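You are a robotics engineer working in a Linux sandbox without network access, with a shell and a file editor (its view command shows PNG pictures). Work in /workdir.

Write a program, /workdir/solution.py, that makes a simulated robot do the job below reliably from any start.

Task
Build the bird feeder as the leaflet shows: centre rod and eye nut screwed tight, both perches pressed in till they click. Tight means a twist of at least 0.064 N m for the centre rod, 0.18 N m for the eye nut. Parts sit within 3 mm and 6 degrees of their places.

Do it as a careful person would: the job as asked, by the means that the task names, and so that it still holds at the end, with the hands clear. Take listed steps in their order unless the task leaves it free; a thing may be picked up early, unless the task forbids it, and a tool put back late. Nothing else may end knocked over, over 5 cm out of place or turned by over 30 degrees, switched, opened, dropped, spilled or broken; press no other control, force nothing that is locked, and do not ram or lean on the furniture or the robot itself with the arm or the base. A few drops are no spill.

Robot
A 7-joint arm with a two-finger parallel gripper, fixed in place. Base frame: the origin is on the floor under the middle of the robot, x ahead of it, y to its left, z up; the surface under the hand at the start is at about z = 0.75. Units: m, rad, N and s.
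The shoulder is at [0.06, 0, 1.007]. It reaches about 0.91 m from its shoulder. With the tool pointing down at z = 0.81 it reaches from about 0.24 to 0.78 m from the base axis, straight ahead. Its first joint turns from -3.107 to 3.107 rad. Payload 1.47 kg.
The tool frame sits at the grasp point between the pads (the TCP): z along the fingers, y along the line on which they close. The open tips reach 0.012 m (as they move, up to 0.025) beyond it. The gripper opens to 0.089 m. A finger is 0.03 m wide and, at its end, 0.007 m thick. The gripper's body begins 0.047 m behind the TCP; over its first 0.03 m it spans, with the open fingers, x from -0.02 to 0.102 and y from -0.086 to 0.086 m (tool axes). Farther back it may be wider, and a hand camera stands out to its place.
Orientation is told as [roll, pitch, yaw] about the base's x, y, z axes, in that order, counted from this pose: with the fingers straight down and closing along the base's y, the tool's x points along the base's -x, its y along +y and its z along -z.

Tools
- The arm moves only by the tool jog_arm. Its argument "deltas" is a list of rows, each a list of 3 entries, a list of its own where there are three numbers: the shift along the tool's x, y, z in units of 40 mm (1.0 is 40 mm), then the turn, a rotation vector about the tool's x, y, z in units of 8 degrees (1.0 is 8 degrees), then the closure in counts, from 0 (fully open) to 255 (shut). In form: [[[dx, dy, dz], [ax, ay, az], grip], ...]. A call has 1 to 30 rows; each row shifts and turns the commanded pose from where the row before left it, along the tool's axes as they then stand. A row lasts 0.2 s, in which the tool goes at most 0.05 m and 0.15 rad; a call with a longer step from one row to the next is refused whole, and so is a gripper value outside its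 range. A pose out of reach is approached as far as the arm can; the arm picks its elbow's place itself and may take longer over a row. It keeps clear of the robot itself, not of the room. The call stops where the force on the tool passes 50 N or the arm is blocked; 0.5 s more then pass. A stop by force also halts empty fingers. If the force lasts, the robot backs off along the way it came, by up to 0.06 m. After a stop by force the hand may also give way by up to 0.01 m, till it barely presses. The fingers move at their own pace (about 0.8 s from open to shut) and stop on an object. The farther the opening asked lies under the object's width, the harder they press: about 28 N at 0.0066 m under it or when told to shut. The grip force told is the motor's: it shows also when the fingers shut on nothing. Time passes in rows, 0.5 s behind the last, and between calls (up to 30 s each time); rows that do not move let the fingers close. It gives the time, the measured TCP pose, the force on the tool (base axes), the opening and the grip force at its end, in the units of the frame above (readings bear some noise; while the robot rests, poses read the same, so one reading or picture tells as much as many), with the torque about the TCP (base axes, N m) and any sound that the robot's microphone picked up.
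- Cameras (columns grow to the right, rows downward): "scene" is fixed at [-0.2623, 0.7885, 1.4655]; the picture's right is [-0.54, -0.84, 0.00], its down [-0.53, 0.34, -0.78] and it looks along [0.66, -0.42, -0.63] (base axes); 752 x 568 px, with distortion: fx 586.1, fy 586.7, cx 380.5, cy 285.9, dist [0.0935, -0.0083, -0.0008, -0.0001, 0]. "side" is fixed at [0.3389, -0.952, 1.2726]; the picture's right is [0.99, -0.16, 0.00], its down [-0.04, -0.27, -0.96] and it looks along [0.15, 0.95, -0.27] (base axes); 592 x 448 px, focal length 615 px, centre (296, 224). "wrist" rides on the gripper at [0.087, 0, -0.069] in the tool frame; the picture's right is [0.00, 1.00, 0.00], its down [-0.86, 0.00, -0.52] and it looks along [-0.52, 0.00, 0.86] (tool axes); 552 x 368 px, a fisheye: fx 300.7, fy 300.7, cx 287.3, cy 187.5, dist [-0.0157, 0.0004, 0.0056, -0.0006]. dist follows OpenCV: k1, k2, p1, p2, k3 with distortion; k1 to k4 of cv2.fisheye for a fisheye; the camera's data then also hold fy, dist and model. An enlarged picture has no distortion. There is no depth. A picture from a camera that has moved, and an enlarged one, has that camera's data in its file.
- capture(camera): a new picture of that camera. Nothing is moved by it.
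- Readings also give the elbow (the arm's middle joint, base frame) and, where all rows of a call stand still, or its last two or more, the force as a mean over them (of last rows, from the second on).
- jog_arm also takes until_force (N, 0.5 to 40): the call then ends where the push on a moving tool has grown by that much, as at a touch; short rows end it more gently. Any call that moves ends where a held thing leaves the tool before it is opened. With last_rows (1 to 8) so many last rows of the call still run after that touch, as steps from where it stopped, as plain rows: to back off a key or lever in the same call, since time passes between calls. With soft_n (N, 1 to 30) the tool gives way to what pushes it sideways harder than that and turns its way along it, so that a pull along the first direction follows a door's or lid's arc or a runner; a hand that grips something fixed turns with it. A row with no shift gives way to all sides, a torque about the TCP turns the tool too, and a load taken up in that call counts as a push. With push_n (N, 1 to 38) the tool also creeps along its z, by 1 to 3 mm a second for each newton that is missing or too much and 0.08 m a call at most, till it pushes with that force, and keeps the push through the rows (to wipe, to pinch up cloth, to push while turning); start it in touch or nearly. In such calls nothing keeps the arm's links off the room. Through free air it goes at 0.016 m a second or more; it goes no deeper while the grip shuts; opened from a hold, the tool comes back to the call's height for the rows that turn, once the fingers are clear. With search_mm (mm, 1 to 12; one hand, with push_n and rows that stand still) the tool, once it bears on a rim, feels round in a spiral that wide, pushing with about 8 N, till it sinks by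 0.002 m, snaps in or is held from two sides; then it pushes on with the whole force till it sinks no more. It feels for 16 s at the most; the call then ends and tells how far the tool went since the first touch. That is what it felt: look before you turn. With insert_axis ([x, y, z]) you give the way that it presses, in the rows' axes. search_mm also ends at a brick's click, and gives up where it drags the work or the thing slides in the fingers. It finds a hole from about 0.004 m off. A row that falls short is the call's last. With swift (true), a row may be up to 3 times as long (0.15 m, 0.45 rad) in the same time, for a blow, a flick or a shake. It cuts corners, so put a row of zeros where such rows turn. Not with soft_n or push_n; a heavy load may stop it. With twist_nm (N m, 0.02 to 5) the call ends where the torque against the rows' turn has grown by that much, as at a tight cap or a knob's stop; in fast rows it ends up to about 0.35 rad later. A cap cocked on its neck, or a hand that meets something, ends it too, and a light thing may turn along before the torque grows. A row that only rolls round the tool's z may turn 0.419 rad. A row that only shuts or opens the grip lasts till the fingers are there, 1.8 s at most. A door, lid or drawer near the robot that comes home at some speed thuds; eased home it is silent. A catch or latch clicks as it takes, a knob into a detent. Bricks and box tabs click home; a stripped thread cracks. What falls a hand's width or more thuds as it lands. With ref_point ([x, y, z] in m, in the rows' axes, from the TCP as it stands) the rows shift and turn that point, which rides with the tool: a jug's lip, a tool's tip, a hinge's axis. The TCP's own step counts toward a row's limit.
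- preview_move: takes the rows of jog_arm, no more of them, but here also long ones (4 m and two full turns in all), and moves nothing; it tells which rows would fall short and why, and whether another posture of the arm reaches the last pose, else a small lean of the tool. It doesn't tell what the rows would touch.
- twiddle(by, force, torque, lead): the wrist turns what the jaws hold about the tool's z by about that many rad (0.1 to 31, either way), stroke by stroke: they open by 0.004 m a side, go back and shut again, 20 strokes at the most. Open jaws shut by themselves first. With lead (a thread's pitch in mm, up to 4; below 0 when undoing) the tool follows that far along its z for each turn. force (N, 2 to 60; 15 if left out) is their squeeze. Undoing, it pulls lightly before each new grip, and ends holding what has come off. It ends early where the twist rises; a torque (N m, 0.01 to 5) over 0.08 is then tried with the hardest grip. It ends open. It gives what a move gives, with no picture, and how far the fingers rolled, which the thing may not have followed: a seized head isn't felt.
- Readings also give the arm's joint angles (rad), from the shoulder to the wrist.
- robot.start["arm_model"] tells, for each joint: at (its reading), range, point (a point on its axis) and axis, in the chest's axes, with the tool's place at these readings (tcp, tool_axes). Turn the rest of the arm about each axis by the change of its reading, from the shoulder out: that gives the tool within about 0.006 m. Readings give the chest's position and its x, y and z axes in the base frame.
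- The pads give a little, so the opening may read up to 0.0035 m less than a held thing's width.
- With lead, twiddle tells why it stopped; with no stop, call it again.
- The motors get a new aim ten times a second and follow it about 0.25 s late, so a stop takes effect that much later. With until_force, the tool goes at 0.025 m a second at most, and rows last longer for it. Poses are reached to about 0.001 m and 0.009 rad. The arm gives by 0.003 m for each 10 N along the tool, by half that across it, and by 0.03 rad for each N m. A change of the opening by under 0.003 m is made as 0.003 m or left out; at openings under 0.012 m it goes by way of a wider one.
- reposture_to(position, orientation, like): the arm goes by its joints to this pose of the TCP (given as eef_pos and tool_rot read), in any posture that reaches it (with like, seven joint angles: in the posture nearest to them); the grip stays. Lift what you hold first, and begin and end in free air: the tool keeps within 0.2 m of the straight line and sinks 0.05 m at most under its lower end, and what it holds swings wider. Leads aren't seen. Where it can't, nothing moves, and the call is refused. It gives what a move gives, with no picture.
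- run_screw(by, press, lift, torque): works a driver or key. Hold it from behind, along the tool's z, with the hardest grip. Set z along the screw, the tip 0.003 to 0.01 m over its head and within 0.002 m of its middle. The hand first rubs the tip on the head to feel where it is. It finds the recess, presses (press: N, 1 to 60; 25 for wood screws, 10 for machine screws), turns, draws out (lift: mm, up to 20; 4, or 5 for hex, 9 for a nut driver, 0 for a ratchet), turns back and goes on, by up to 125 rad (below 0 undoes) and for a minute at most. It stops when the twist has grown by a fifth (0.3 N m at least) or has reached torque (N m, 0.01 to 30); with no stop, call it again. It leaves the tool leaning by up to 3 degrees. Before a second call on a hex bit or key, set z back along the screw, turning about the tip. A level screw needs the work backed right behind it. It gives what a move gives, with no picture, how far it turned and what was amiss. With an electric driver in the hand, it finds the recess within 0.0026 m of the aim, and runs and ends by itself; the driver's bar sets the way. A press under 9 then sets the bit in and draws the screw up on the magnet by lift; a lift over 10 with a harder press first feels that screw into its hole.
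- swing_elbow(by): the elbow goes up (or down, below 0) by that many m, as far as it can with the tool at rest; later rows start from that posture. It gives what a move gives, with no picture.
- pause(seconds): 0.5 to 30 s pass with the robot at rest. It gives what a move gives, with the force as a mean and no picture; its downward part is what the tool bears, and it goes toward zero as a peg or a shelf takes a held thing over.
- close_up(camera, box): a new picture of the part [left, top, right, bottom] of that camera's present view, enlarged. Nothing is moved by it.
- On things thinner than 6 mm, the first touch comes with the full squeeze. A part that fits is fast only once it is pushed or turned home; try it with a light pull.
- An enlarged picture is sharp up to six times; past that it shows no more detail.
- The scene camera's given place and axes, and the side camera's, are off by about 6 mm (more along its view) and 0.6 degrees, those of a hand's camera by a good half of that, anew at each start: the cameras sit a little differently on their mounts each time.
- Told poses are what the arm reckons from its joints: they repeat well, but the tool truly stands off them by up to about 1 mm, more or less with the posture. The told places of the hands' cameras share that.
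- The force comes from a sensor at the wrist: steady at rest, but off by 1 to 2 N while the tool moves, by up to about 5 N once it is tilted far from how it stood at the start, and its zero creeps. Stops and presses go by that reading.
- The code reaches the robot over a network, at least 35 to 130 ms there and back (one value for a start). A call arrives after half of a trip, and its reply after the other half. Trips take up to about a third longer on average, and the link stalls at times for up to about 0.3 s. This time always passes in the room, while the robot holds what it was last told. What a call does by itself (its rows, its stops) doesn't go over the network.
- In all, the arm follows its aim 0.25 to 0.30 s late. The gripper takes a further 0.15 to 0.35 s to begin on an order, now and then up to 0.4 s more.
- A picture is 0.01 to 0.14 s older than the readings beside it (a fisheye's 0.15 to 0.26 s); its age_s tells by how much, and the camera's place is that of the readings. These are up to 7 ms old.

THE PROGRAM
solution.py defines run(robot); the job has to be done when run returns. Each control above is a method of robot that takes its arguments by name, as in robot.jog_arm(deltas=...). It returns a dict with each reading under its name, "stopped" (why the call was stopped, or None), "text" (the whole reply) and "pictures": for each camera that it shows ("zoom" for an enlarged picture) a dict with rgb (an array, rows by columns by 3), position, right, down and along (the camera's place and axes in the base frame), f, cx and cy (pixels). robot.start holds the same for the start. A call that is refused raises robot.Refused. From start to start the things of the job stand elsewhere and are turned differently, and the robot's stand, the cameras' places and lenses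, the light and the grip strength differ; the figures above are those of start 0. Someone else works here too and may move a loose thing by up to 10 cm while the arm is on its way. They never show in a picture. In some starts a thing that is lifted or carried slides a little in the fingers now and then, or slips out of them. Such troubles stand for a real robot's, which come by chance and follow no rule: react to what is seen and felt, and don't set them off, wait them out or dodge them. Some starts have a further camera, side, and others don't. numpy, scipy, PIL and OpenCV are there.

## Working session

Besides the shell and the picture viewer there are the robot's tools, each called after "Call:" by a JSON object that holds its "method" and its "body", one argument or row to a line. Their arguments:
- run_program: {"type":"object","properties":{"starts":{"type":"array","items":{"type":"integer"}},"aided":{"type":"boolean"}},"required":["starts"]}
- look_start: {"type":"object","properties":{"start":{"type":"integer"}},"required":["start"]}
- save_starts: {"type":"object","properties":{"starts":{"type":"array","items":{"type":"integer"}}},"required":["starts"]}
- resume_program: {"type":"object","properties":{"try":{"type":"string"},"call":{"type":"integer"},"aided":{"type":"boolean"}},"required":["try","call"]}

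Start 0 reads:
clock: 0.0
eef_pos: [0.4182, 0.3321, 1.056]
tool_rot: [0.0, 0.0, 0.0]
wrist_force: [0.0, 0.0, 0.0]
moment: [0.0, 0.0, 0.0]
finger_gap: 0.0888
grip_force: 0.1
joint angles: [0.716, 0.03, 0.033, 1.751, 0.0, 1.361, -2.393]
elbow: [0.105, 0.0421, 1.2981]
chest position: [-0.0002, 0.0003, 1.007]
chest axes: [[1.0, 0.0, 0.0], [0.0, 1.0, 0.0], [0.0, 0.0, 1.0]]
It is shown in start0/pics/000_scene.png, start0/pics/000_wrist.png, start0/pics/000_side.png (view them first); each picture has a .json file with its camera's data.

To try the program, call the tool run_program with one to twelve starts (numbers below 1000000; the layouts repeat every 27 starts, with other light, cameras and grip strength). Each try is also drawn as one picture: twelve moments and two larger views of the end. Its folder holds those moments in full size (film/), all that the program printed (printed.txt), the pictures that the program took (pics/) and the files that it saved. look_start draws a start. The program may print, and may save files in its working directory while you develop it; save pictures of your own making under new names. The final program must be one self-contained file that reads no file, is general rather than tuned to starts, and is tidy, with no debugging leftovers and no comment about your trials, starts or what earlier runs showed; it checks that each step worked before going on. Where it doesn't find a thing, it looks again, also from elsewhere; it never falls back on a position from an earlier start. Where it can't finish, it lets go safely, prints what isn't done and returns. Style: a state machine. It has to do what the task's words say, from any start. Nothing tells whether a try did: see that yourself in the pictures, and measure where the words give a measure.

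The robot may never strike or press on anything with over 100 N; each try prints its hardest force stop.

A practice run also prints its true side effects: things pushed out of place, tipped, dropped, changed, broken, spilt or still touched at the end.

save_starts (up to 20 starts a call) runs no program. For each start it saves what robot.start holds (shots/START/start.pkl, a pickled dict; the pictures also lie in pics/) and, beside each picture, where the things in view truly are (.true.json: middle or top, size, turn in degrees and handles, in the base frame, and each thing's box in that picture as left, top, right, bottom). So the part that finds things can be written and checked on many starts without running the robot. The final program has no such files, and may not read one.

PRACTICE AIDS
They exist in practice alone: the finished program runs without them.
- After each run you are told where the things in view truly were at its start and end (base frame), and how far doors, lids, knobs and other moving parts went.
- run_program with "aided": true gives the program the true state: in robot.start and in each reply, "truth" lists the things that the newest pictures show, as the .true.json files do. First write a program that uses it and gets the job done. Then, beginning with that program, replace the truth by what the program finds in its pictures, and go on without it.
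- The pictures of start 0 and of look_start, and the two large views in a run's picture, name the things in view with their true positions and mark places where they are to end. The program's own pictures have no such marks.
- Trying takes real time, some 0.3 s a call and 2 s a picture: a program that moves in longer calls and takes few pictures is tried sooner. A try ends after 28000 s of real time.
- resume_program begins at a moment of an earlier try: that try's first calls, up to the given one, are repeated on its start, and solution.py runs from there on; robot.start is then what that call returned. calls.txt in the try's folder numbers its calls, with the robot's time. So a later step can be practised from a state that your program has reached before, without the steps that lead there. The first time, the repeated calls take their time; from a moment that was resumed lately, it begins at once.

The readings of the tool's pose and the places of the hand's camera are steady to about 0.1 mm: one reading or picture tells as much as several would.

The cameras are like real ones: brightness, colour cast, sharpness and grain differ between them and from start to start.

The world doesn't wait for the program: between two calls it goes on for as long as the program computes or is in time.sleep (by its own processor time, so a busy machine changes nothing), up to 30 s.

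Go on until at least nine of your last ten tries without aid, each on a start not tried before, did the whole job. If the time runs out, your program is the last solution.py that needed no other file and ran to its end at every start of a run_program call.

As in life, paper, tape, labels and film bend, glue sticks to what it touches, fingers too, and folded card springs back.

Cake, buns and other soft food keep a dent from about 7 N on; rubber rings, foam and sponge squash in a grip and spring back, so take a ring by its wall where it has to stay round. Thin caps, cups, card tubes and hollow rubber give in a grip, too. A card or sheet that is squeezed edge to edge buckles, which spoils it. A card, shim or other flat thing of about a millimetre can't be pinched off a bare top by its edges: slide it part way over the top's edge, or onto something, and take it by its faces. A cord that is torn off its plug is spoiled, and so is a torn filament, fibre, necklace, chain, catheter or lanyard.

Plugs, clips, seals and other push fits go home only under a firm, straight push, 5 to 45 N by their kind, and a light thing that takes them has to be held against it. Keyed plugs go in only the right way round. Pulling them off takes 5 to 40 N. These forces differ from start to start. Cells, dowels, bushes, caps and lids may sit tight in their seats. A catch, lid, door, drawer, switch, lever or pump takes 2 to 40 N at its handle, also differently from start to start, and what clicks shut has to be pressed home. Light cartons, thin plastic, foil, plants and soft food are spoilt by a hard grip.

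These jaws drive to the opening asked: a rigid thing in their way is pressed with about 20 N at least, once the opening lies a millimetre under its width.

```bash
cd /workdir; ls -laR . | head -50; cat start0/pics/*.json; nproc; free -g; python3 -c "import cv2, scipy, numpy; print(cv2.__version__, scipy.__version__, numpy.__version__)"; python3 --version
```

```text
.:
total 16
drwxr-xr-x  4 agent agent 4096 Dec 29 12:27 .
drwxr-xr-x 22 root  root  4096 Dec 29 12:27 ..
drwxr-xr-x  2 agent agent 4096 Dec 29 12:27 pics
drwxr-xr-x  3 agent agent 4096 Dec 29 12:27 start0

./pics:
total 8
drwxr-xr-x 2 agent agent 4096 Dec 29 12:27 .
drwxr-xr-x 4 agent agent 4096 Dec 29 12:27 ..

./start0:
total 12
drwxr-xr-x 3 agent agent 4096 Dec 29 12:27 .
drwxr-xr-x 4 agent agent 4096 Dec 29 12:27 ..
drwxr-xr-x 2 agent agent 4096 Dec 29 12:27 pics

./start0/pics:
total 1352
drwxr-xr-x 2 agent agent   4096 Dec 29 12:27 .
drwxr-xr-x 3 agent agent   4096 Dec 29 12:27 ..
-rw-r--r-- 1 agent agent    277 Jan  1  1970 000_scene.json
-rw-r--r-- 1 agent agent 618672 Jan  1  1970 000_scene.png
-rw-r--r-- 1 agent agent    198 Jan  1  1970 000_side.json
-rw-r--r-- 1 agent agent 404420 Jan  1  1970 000_side.png
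-rw-r--r-- 1 agent agent    270 Jan  1  1970 000_wrist.json
-rw-r--r-- 1 agent agent 334425 Jan  1  1970 000_wrist.png
{"position": [-0.2623, 0.7885, 1.4655], "right": [-0.5358, -0.8443, 0.0], "down": [-0.5284, 0.3353, -0.78], "along": [0.6586, -0.4179, -0.6258], "f": 586.1, "cx": 380.5, "cy": 285.9, "fy": 586.7, "dist": [0.0935, -0.0083, -0.0008, -0.0001, 0], "model": "radial", "age_s": 0.05}{"position": [0.3389, -0.952, 1.2726], "right": [0.9877, -0.1566, 0.0], "down": [-0.0425, -0.2681, -0.9624], "along": [0.1507, 0.9506, -0.2715], "f": 615.4, "cx": 296.0, "cy": 224.0, "age_s": 0.055}{"position": [0.3302, 0.3326, 1.1261], "right": [-0.0004, 1.0, 0.0008], "down": [0.856, -0.0001, 0.5171], "along": [0.5171, 0.001, -0.856], "f": 300.7, "cx": 287.3, "cy": 187.5, "fy": 300.7, "dist": [-0.0157, 0.0004, 0.0056, -0.0006], "model": "fisheye", "age_s": 0.211}2
               total        used        free      shared  buff/cache   available
Mem:               3           0           3           0           0           3
Swap:              0           0           0
4.12.0 1.16.1 2.3.5
Python 3.13.15
```

View /workdir/start0/pics/000_scene.png

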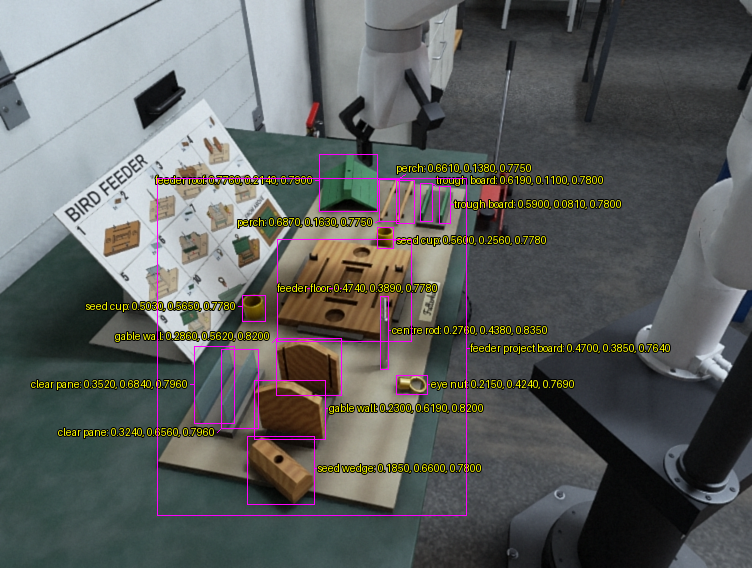

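View /workdir/start0/pics/000_wrist.png

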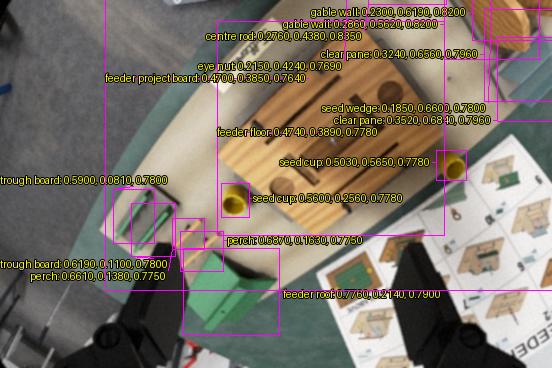

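View /workdir/start0/pics/000_side.png

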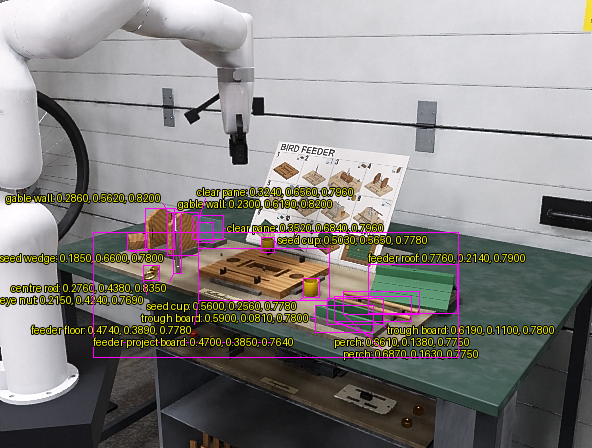

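Call:
{"method": "save_starts", "body": {
  "starts": [0,1,2,3,4,5,6,7,8,9,10,11,12,13,14,15,16,17,18,19]
}}

```text
shots/0: start.pkl, pics/000_scene.true.json, pics/000_wrist.true.json, pics/000_side.true.json
shots/1: start.pkl, pics/000_scene.true.json, pics/000_wrist.true.json, pics/000_side.true.json
shots/2: start.pkl, pics/000_scene.true.json, pics/000_wrist.true.json, pics/000_side.true.json
shots/3: start.pkl, pics/000_scene.true.json, pics/000_wrist.true.json, pics/000_side.true.json
shots/4: start.pkl, pics/000_scene.true.json, pics/000_wrist.true.json, pics/000_side.true.json
shots/5: start.pkl, pics/000_scene.true.json, pics/000_wrist.true.json, pics/000_side.true.json
shots/6: start.pkl, pics/000_scene.true.json, pics/000_wrist.true.json, pics/000_side.true.json
shots/7: start.pkl, pics/000_scene.true.json, pics/000_wrist.true.json, pics/000_side.true.json
shots/8: start.pkl, pics/000_scene.true.json, pics/000_wrist.true.json, pics/000_side.true.json
shots/9: start.pkl, pics/000_scene.true.json, pics/000_wrist.true.json, pics/000_side.true.json
shots/10: start.pkl, pics/000_scene.true.json, pics/000_wrist.true.json, pics/000_side.true.json
shots/11: start.pkl, pics/000_scene.true.json, pics/000_wrist.true.json, pics/000_side.true.json
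shots/12: start.pkl, pics/000_scene.true.json, pics/000_wrist.true.json, pics/000_side.true.json
shots/13: start.pkl, pics/000_scene.true.json, pics/000_wrist.true.json, pics/000_side.true.json
shots/14: start.pkl, pics/000_scene.true.json, pics/000_wrist.true.json, pics/000_side.true.json
shots/15: start.pkl, pics/000_scene.true.json, pics/000_wrist.true.json, pics/000_side.true.json
shots/16: start.pkl, pics/000_scene.true.json, pics/000_wrist.true.json, pics/000_side.true.json
shots/17: start.pkl, pics/000_scene.true.json, pics/000_wrist.true.json, pics/000_side.true.json
shots/18: start.pkl, pics/000_scene.true.json, pics/000_wrist.true.json, pics/000_side.true.json
shots/19: start.pkl, pics/000_scene.true.json, pics/000_wrist.true.json, pics/000_side.true.json
```

```bash
cd /workdir; ls -R shots | head -40; cat shots/0/pics/*scene*.true.json
```

```text
shots:
0
1
10
11
12
13
14
15
16
17
18
19
2
3
4
5
6
7
8
9

shots/0:
pics
start.pkl

shots/0/pics:
000_scene.json
000_scene.png
000_scene.true.json
000_side.json
000_side.png
000_side.true.json
000_wrist.json
000_wrist.png
000_wrist.true.json

shots/1:
pics
start.pkl
{"time_s": 0.0, "things": [{"name": "seed wedge", "centre": [0.185, 0.66, 0.78], "size": [0.088, 0.036, 0.036], "yaw": -163.0, "tilt": 0, "foot_top_z": [0.762, 0.798], "box": [247, 436, 314, 504]}, {"name": "gable wall", "centre": [0.23, 0.619, 0.82], "size": [0.012, 0.09, 0.108], "yaw": -45.0, "tilt": 0, "foot_top_z": [0.766, 0.874], "box": [254, 380, 325, 439]}, {"name": "clear pane", "centre": [0.324, 0.656, 0.796], "size": [0.107, 0.003, 0.06], "yaw": -45.0, "tilt": 0, "foot_top_z": [0.766, 0.826], "box": [221, 349, 258, 428]}, {"name": "trough board", "centre": [0.59, 0.081, 0.78], "size": [0.124, 0.006, 0.028], "yaw": -45.0, "tilt": 0, "foot_top_z":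 [0.766, 0.794], "box": [439, 186, 450, 223]}, {"name": "seed cup", "centre": [0.56, 0.256, 0.778], "size": [0.034, 0.034, 0.032], "yaw": 34.0, "tilt": 0, "foot_top_z": [0.762, 0.794], "box": [377, 227, 393, 248]}, {"name": "gable wall", "centre": [0.286, 0.562, 0.82], "size": [0.012, 0.09, 0.108], "yaw": 135.0, "tilt": 0, "foot_top_z": [0.766, 0.874], "box": [276, 338, 341, 395]}, {"name": "clear pane", "centre": [0.352, 0.684, 0.796], "size": [0.107, 0.003, 0.06], "yaw": -45.0, "tilt": 0, "foot_top_z": [0.766, 0.826], "box": [195, 346, 234, 423]}, {"name": "trough board", "centre": [0.619, 0.11, 0.78], "size": [0.124, 0.006, 0.028], "yaw": -45.0, "tilt": 0, "foot_top_z": [0.766, 0.794], "box": [420, 183, 432, 221]}, {"name": "seed cup", "centre": [0.503, 0.565, 0.778], "size": [0.034, 0.034, 0.032], "yaw": 60.0, "tilt": 0, "foot_top_z": [0.762, 0.794], "box": [242, 295, 265, 321]}, {"name": "feeder roof", "centre": [0.776, 0.214, 0.79], "size": [0.164, 0.128, 0.057], "yaw": 148.0, "tilt": 0, "foot_top_z": [0.762, 0.819], "box": [319, 154, 377, 211]}, {"name": "centre rod", "centre": [0.276, 0.438, 0.835], "size": [0.012, 0.012, 0.147], "yaw": -45.0, "tilt": 0, "foot_top_z": [0.762, 0.909], "box": [380, 296, 388, 369]}, {"name": "perch", "centre": [0.661, 0.138, 0.775], "size": [0.17, 0.009, 0.009], "yaw": -45.0, "tilt": 0, "foot_top_z": [0.77, 0.779], "box": [396, 180, 414, 223]}, {"name": "perch", "centre": [0.687, 0.163, 0.775], "size": [0.17, 0.009, 0.009], "yaw": -45.0, "tilt": 0, "foot_top_z": [0.77, 0.779], "box": [379, 179, 399, 221]}, {"name": "eye nut", "centre": [0.215, 0.424, 0.769], "size": [0.034, 0.018, 0.048], "yaw": -27.0, "tilt": 106, "foot_top_z": [0.752, 0.785], "box": [396, 375, 427, 394]}, {"name": "feeder floor", "centre": [0.474, 0.389, 0.778], "size":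 [0.24, 0.19, 0.032], "yaw": -45.0, "tilt": 0, "foot_top_z": [0.762, 0.794], "box": [277, 239, 411, 341]}, {"name": "feeder project board", "centre": [0.47, 0.385, 0.764], "size": [0.82, 0.33, 0.028], "yaw": -45.0, "tilt": 0, "foot_top_z": [0.75, 0.778], "box": [157, 178, 466, 515]}]}
```

Call:
{"method": "save_starts", "body": {
  "starts": [20,21,22,23,24,25,26]
}}

```text
shots/20: start.pkl, pics/000_scene.true.json, pics/000_wrist.true.json, pics/000_side.true.json
shots/21: start.pkl, pics/000_scene.true.json, pics/000_wrist.true.json, pics/000_side.true.json
shots/22: start.pkl, pics/000_scene.true.json, pics/000_wrist.true.json, pics/000_side.true.json
shots/23: start.pkl, pics/000_scene.true.json, pics/000_wrist.true.json, pics/000_side.true.json
shots/24: start.pkl, pics/000_scene.true.json, pics/000_wrist.true.json, pics/000_side.true.json
shots/25: start.pkl, pics/000_scene.true.json, pics/000_wrist.true.json, pics/000_side.true.json
shots/26: start.pkl, pics/000_scene.true.json, pics/000_wrist.true.json, pics/000_side.true.json
```

```bash
cd /workdir; cat > /tmp/a.py <<'E'
import pickle, json, numpy as np
s=pickle.load(open('shots/0/start.pkl','rb'))
for k,v in s.items():
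    if k=='pictures':
        for c,p in v.items(): print(c,{a:(b.shape if a=='rgb' else b) for a,b in p.items()})
    else: print(k,v)
for i in range(20):
    s=pickle.load(open(f'shots/{i}/start.pkl','rb'))
    t=json.load(open(f'shots/{i}/pics/000_scene.true.json'))['things']
    b=[x for x in t if 'project' in x['name']][0]
    print(i,s['eef_pos'],s['tool_rot'],s.get('chest position'),b['centre'],b['yaw'],{c:p['rgb'].shape for c,p in s['pictures'].items()},len(t))
E
python3 /tmp/a.py
```

```text
stopped None
text clock: 0.0
eef_pos: [0.4182, 0.3321, 1.056]
tool_rot: [0.0, 0.0, 0.0]
wrist_force: [0.0, 0.0, 0.0]
moment: [0.0, 0.0, 0.0]
finger_gap: 0.0888
grip_force: 0.1
joint angles: [0.716, 0.03, 0.033, 1.751, 0.0, 1.361, -2.393]
elbow: [0.105, 0.0421, 1.2981]
chest position: [-0.0002, 0.0003, 1.007]
chest axes: [[1.0, 0.0, 0.0], [0.0, 1.0, 0.0], [0.0, 0.0, 1.0]]
clock 0.0
eef_pos [0.4182, 0.3321, 1.056]
tool_rot [0.0, 0.0, 0.0]
wrist_force [0.0, 0.0, 0.0]
moment [0.0, 0.0, 0.0]
finger_gap 0.0888
grip_force 0.1
joint angles [0.716, 0.03, 0.033, 1.751, 0.0, 1.361, -2.393]
elbow [0.105, 0.0421, 1.2981]
chest position [-0.0002, 0.0003, 1.007]
chest axes [[1.0, 0.0, 0.0], [0.0, 1.0, 0.0], [0.0, 0.0, 1.0]]
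scene {'position': array([-0.2623,  0.7885,  1.4655]), 'right': array([-0.5358, -0.8443,  0.    ]), 'down': array([-0.5284,  0.3353, -0.78  ]), 'along': array([ 0.6586, -0.4179, -0.6258]), 'f': 586.1, 'cx': 380.5, 'cy': 285.9, 'fy': 586.7, 'dist': array([ 0.0935, -0.0083, -0.0008, -0.0001,  0.    ]), 'model': 'radial', 'age_s': 0.05, 'rgb': (568, 752, 3)}
wrist {'position': array([0.3302, 0.3326, 1.1261]), 'right': array([-4.e-04,  1.e+00,  8.e-04]), 'down': array([ 8.560e-01, -1.000e-04,  5.171e-01]), 'along': array([ 0.5171,  0.001 , -0.856 ]), 'f': 300.7, 'cx': 287.3, 'cy': 187.5, 'fy': 300.7, 'dist': array([-0.0157,  0.0004,  0.0056, -0.0006]), 'model': 'fisheye', 'age_s': 0.211, 'rgb': (368, 552, 3)}
side {'position': array([ 0.3389, -0.952 ,  1.2726]), 'right': array([ 0.9877, -0.1566,  0.    ]), 'down': array([-0.0425, -0.2681, -0.9624]), 'along': array([ 0.1507,  0.9506, -0.2715]), 'f': 615.4, 'cx': 296.0, 'cy': 224.0, 'age_s': 0.055, 'rgb': (448, 592, 3)}
arm_model {'at': [0.71576, 0.03019, 0.03246, 1.75022, -0.00087, 1.36136, -2.39372], 'range': [[-3.05433, 3.05433], [-2.02458, 2.05949], [-3.05433, 3.05433], [-0.05236, 3.15905], [-3.05433, 3.05433], [-1.65806, 3.10669], [-3.05433, 3.05433]], 'point': [[0.06, 0.0, 0.0], [0.06, 0.0, 0.0], [0.0667, 0.0058, 0.2929], [0.1051, 0.0415, 0.2913], [0.3625, 0.2804, 0.2958], [0.3625, 0.2804, 0.2958], [0.4182, 0.3321, 0.1988]], 'axis': [[0.0, 0.0, 1.0], [-0.6562, 0.7546, 0.0], [0.0228, 0.0198, 0.9995], [-0.6803, 0.733, 0.001], [0.7168, 0.6655, -0.2082], [-0.6804, 0.7329, 0.0001], [-0.0003, -0.0001, -1.0]], 'slides': [False, False, False, False, False, False, False], 'tcp': [0.4182, 0.3321, 0.049], 'tool_axes': [[-1.0, -0.0004, 0.0003], [-0.0004, 1.0, -0.0001], [-0.0003, -0.0001, -1.0]]}
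0 [0.4182, 0.3321, 1.056] [0.0, 0.0, 0.0] [-0.0002, 0.0003, 1.007] [0.47, 0.385, 0.764] -45.0 {'scene': (568, 752, 3), 'wrist': (368, 552, 3), 'side': (448, 592, 3)} 16Traceback (most recent call last):
  File "/tmp/a.py", line 10, in <module>
    b=[x for x in t if 'project' in x['name']][0]
      ~~~~~~~~~~~~~~~~~~~~~~~~~~~~~~~~~~~~~~~~^^^
IndexError: list index out of range
```

View /workdir/shots/0/pics/000_scene.png

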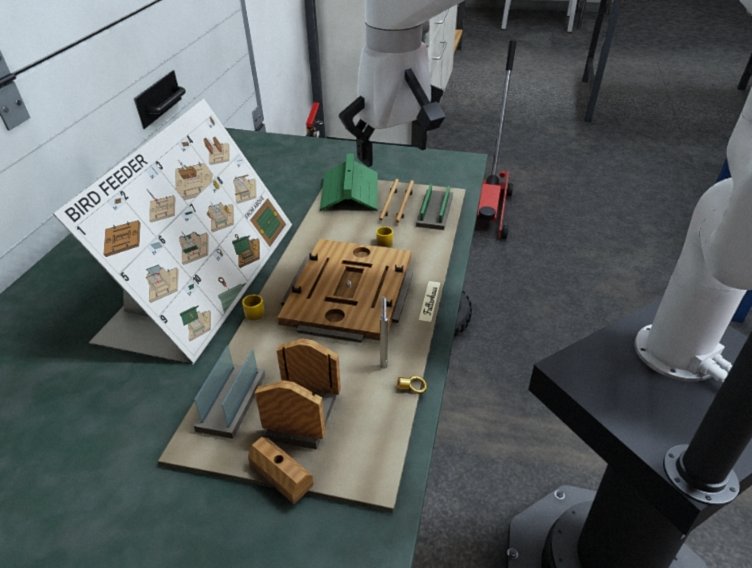

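```bash
cd /workdir; cat > /tmp/a.py <<'E'
import pickle, json, numpy as np, glob
for i in range(27):
    s=pickle.load(open(f'shots/{i}/start.pkl','rb'))
    T={}
    for f in glob.glob(f'shots/{i}/pics/*.true.json'):
        for x in json.load(open(f))['things']:
            T[(x['name'],tuple(x['centre']))]=x
    t=list(T.values())
    b=[x for x in t if 'floor' in x['name']][0]
    print(i,s['eef_pos'],s['tool_rot'],s.get('chest position'),b['centre'],b['yaw'],b['size'],{c:p['rgb'].shape[:2] for c,p in s['pictures'].items()},len(t), s['pictures']['scene']['position'])
    if i<6:
        for x in sorted(t,key=lambda x:x['name']): print('    ',x['name'],x['centre'],x['size'],x['yaw'],x['tilt'],x['foot_top_z'],{k:v for k,v in x.items() if k not in('name','centre','size','yaw','tilt','foot_top_z','box')})
E
python3 /tmp/a.py
python3 - <<'E'
from PIL import Image
import numpy as np
for k in range(3):
    W=Image.new('RGB',(3*660,3*500))
    for j in range(9):
        im=Image.open(f'/workdir/shots/{k*9+j}/pics/000_scene.png').resize((660,500))
        W.paste(im,((j%3)*660,(j//3)*500))
    W.save(f'/tmp/sc{k}.png')
E
```

```text
0 [0.4182, 0.3321, 1.056] [0.0, 0.0, 0.0] [-0.0002, 0.0003, 1.007] [0.474, 0.389, 0.778] -45.0 [0.24, 0.19, 0.032] {'scene': (568, 752), 'wrist': (368, 552), 'side': (448, 592)} 16 [-0.2623  0.7885  1.4655]
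     centre rod [0.276, 0.438, 0.835] [0.012, 0.012, 0.147] -45.0 0 [0.762, 0.909] {}
     clear pane [0.324, 0.656, 0.796] [0.107, 0.003, 0.06] -45.0 0 [0.766, 0.826] {}
     clear pane [0.352, 0.684, 0.796] [0.107, 0.003, 0.06] -45.0 0 [0.766, 0.826] {}
     eye nut [0.215, 0.424, 0.769] [0.034, 0.018, 0.048] -27.0 106 [0.752, 0.785] {}
     feeder floor [0.474, 0.389, 0.778] [0.24, 0.19, 0.032] -45.0 0 [0.762, 0.794] {}
     feeder project board [0.47, 0.385, 0.764] [0.82, 0.33, 0.028] -45.0 0 [0.75, 0.778] {}
     feeder roof [0.776, 0.214, 0.79] [0.164, 0.128, 0.057] 148.0 0 [0.762, 0.819] {}
     gable wall [0.23, 0.619, 0.82] [0.012, 0.09, 0.108] -45.0 0 [0.766, 0.874] {}
     gable wall [0.286, 0.562, 0.82] [0.012, 0.09, 0.108] 135.0 0 [0.766, 0.874] {}
     perch [0.661, 0.138, 0.775] [0.17, 0.009, 0.009] -45.0 0 [0.77, 0.779] {}
     perch [0.687, 0.163, 0.775] [0.17, 0.009, 0.009] -45.0 0 [0.77, 0.779] {}
     seed cup [0.56, 0.256, 0.778] [0.034, 0.034, 0.032] 34.0 0 [0.762, 0.794] {}
     seed cup [0.503, 0.565, 0.778] [0.034, 0.034, 0.032] 60.0 0 [0.762, 0.794] {}
     seed wedge [0.185, 0.66, 0.78] [0.088, 0.036, 0.036] -163.0 0 [0.762, 0.798] {}
     trough board [0.59, 0.081, 0.78] [0.124, 0.006, 0.028] -45.0 0 [0.766, 0.794] {}
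     trough board [0.619, 0.11, 0.78] [0.124, 0.006, 0.028] -45.0 0 [0.766, 0.794] {}Traceback (most recent call last):
  File "/tmp/a.py", line 9, in <module>
    b=[x for x in t if 'floor' in x['name']][0]
      ~~~~~~~~~~~~~~~~~~~~~~~~~~~~~~~~~~~~~~^^^
IndexError: list index out of range
```

View /tmp/sc0.png

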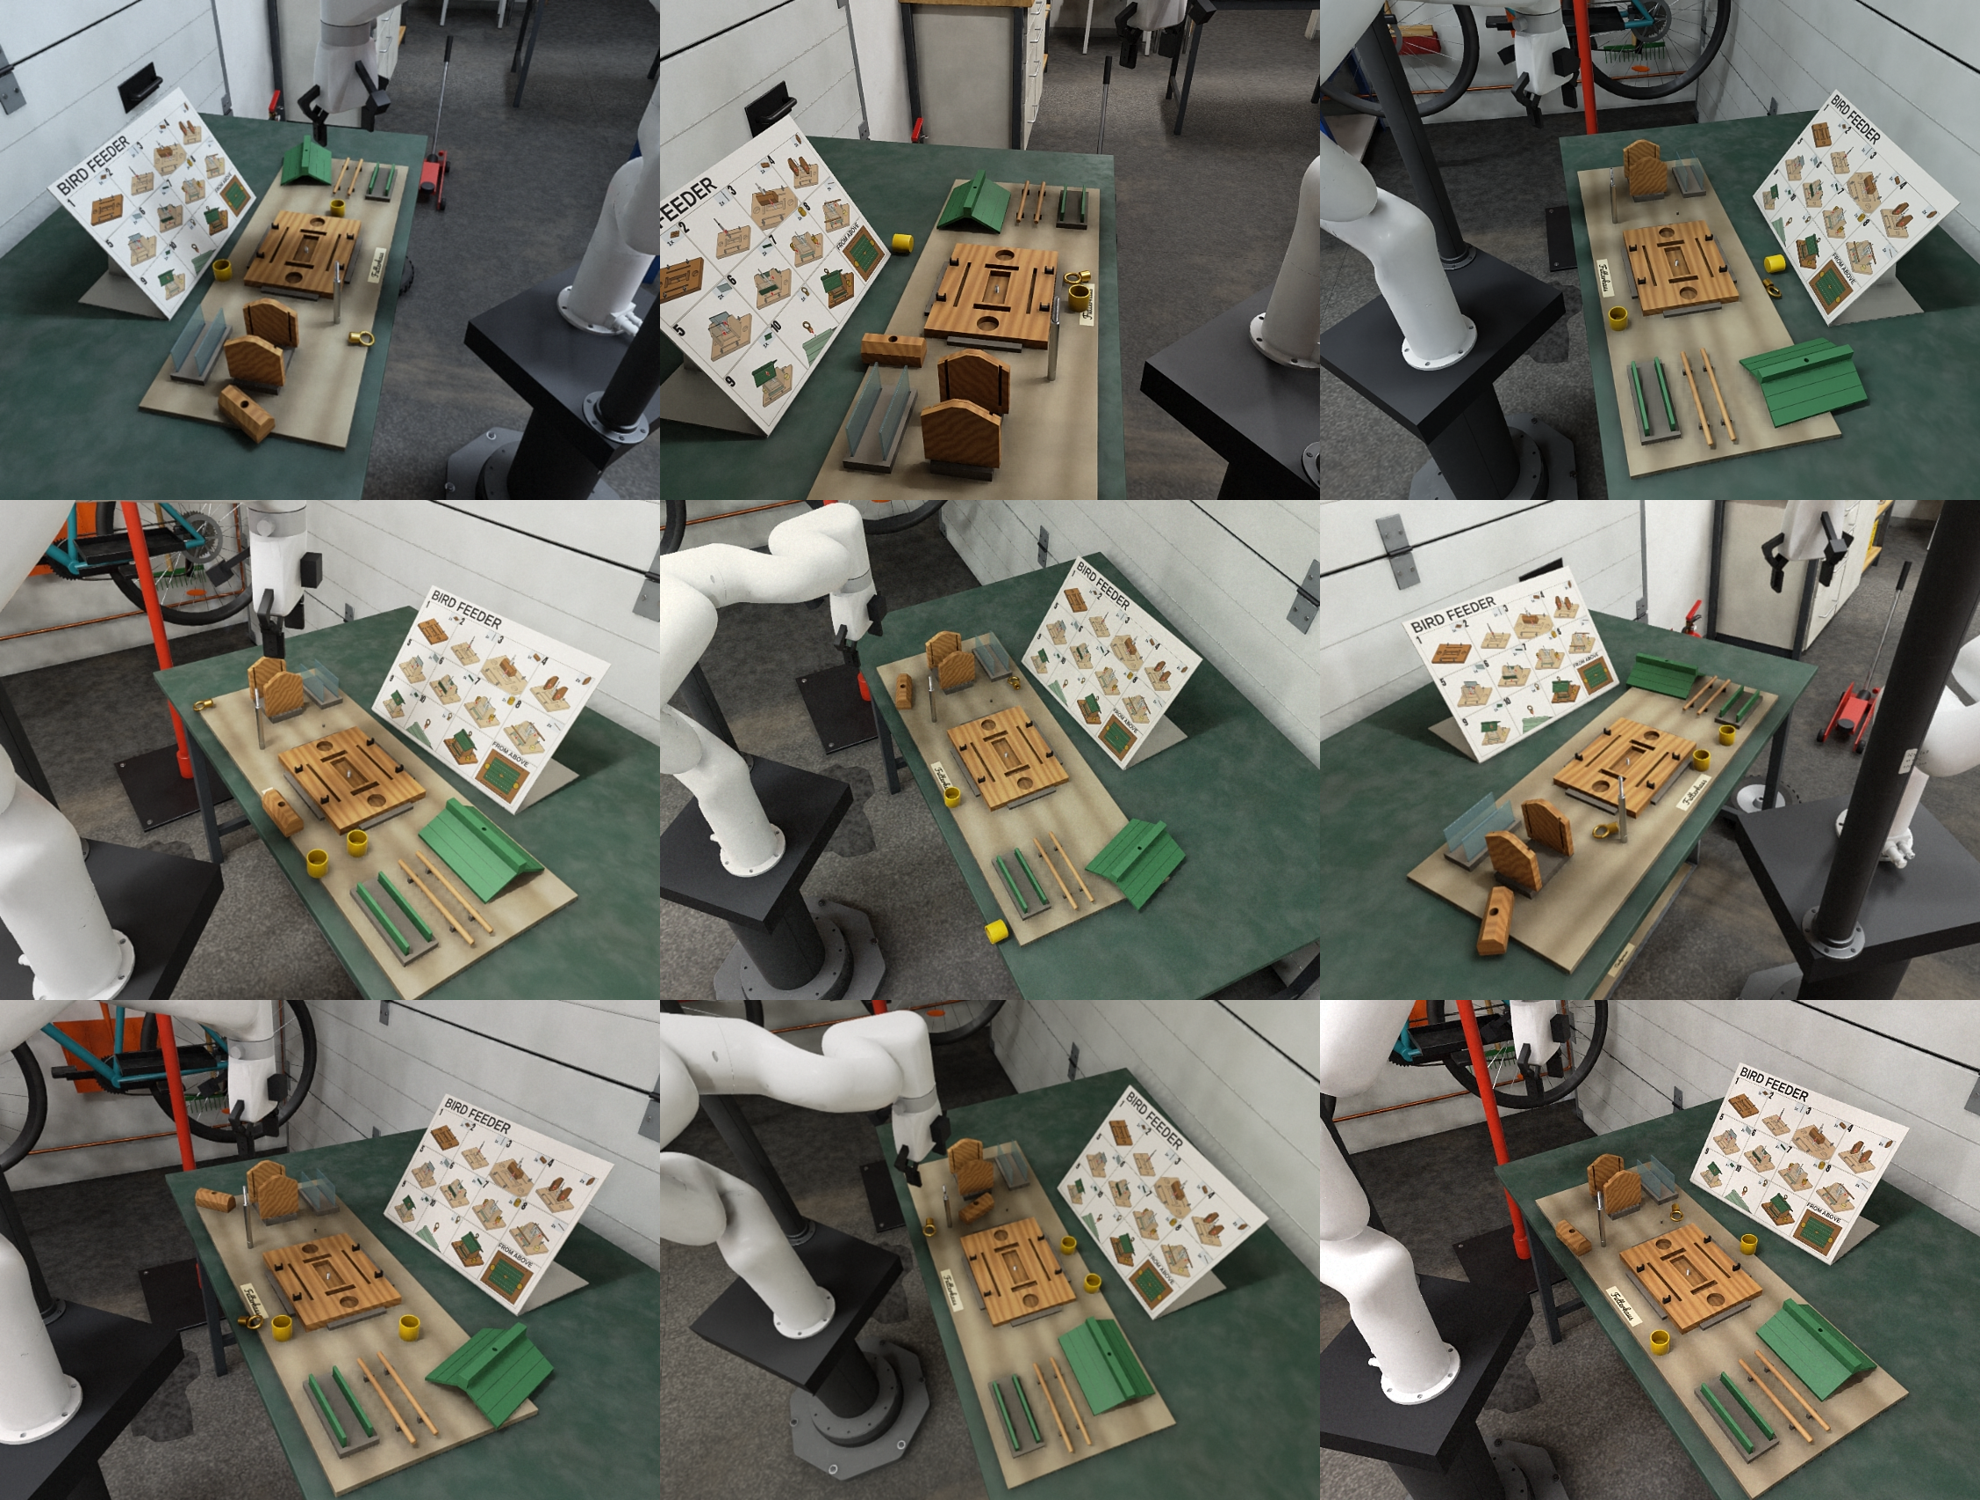

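```bash
cd /workdir; ls shots/1/pics; cat shots/1/pics/000_scene.true.json; echo; cat shots/2/pics/000_scene.true.json | head -c 600
```

```text
000_scene.json
000_scene.png
000_scene.true.json
000_side.json
000_side.png
000_side.true.json
000_wrist.json
000_wrist.png
000_wrist.true.json
{"time_s": 0.0, "things": [{"name": "seed wedge", "centre": [0.374, 0.527, 0.78], "size": [0.088, 0.036, 0.036], "yaw": -133.0, "tilt": 0, "foot_top_z": [0.762, 0.798], "box": [228, 378, 304, 418]}, {"name": "gable wall", "centre": [0.159, 0.548, 0.82], "size": [0.012, 0.09, 0.108], "yaw": -45.0, "tilt": 0, "foot_top_z": [0.766, 0.874], "box": [296, 453, 388, 533]}, {"name": "clear pane", "centre": [0.253, 0.585, 0.796], "size": [0.107, 0.003, 0.06], "yaw": -45.0, "tilt": 0, "foot_top_z": [0.766, 0.826], "box": [248, 415, 286, 523]}, {"name": "trough board", "centre": [0.52, 0.011, 0.78], "size": [0.124, 0.006, 0.028], "yaw": -45.0, "tilt": 0, "foot_top_z": [0.766, 0.794], "box": [479, 210, 485, 253]}, {"name": "seed cup", "centre": [0.299, 0.228, 0.778], "size": [0.034, 0.034, 0.032], "yaw": -150.0, "tilt": 0, "foot_top_z": [0.762, 0.794], "box": [464, 323, 490, 355]}, {"name": "gable wall", "centre": [0.216, 0.491, 0.82], "size": [0.012, 0.09, 0.108], "yaw": 135.0, "tilt": 0, "foot_top_z": [0.766, 0.874], "box": [316, 396, 399, 471]}, {"name": "clear pane", "centre": [0.281, 0.614, 0.796], "size": [0.107, 0.003, 0.06], "yaw": -45.0, "tilt": 0, "foot_top_z": [0.766, 0.826], "box": [210, 411, 253, 519]}, {"name": "trough board", "centre": [0.548, 0.039, 0.78], "size": [0.124, 0.006, 0.028], "yaw": -45.0, "tilt": 0, "foot_top_z": [0.766, 0.794], "box": [456, 209, 464, 252]}, {"name": "seed cup", "centre": [0.631, 0.374, 0.767], "size": [0.034, 0.034, 0.032], "yaw": -45.0, "tilt": 90, "foot_top_z":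 [0.743, 0.791], "box": [264, 266, 289, 287]}, {"name": "feeder roof", "centre": [0.655, 0.189, 0.79], "size": [0.164, 0.128, 0.057], "yaw": -45.0, "tilt": 0, "foot_top_z": [0.762, 0.819], "box": [315, 192, 399, 266]}, {"name": "centre rod", "centre": [0.205, 0.368, 0.835], "size": [0.012, 0.012, 0.147], "yaw": -45.0, "tilt": 0, "foot_top_z": [0.762, 0.909], "box": [441, 336, 456, 433]}, {"name": "perch", "centre": [0.59, 0.067, 0.775], "size": [0.17, 0.009, 0.009], "yaw": -45.0, "tilt": 0, "foot_top_z": [0.77, 0.779], "box": [426, 206, 439, 254]}, {"name": "perch", "centre": [0.616, 0.093, 0.775], "size": [0.17, 0.009, 0.009], "yaw": -45.0, "tilt": 0, "foot_top_z": [0.77, 0.779], "box": [406, 205, 421, 253]}, {"name": "eye nut", "centre": [0.351, 0.186, 0.771], "size": [0.034, 0.018, 0.048], "yaw": 160.0, "tilt": 91, "foot_top_z": [0.762, 0.78], "box": [459, 307, 491, 324]}]}
{"time_s": 0.0, "things": [{"name": "seed wedge", "centre": [0.057, 0.665, 0.78], "size": [0.088, 0.036, 0.036], "yaw": -140.0, "tilt": 0, "foot_top_z": [0.762, 0.798]}, {"name": "gable wall", "centre": [0.088, 0.619, 0.82], "size": [0.012, 0.09, 0.108], "yaw": -45.0, "tilt": 0, "foot_top_z": [0.766, 0.874], "box": [346, 158, 387, 202]}, {"name": "clear pane", "centre": [0.182, 0.656, 0.796], "size": [0.107, 0.003, 0.06], "yaw": -45.0, "tilt": 0, "foot_top_z": [0.766, 0.826], "box": [405, 172, 419, 218]}, {"name": "trough board", "centre": [0.449, 0.081, 0.78], "size": [0.124, 0.006, 0.028], "
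```

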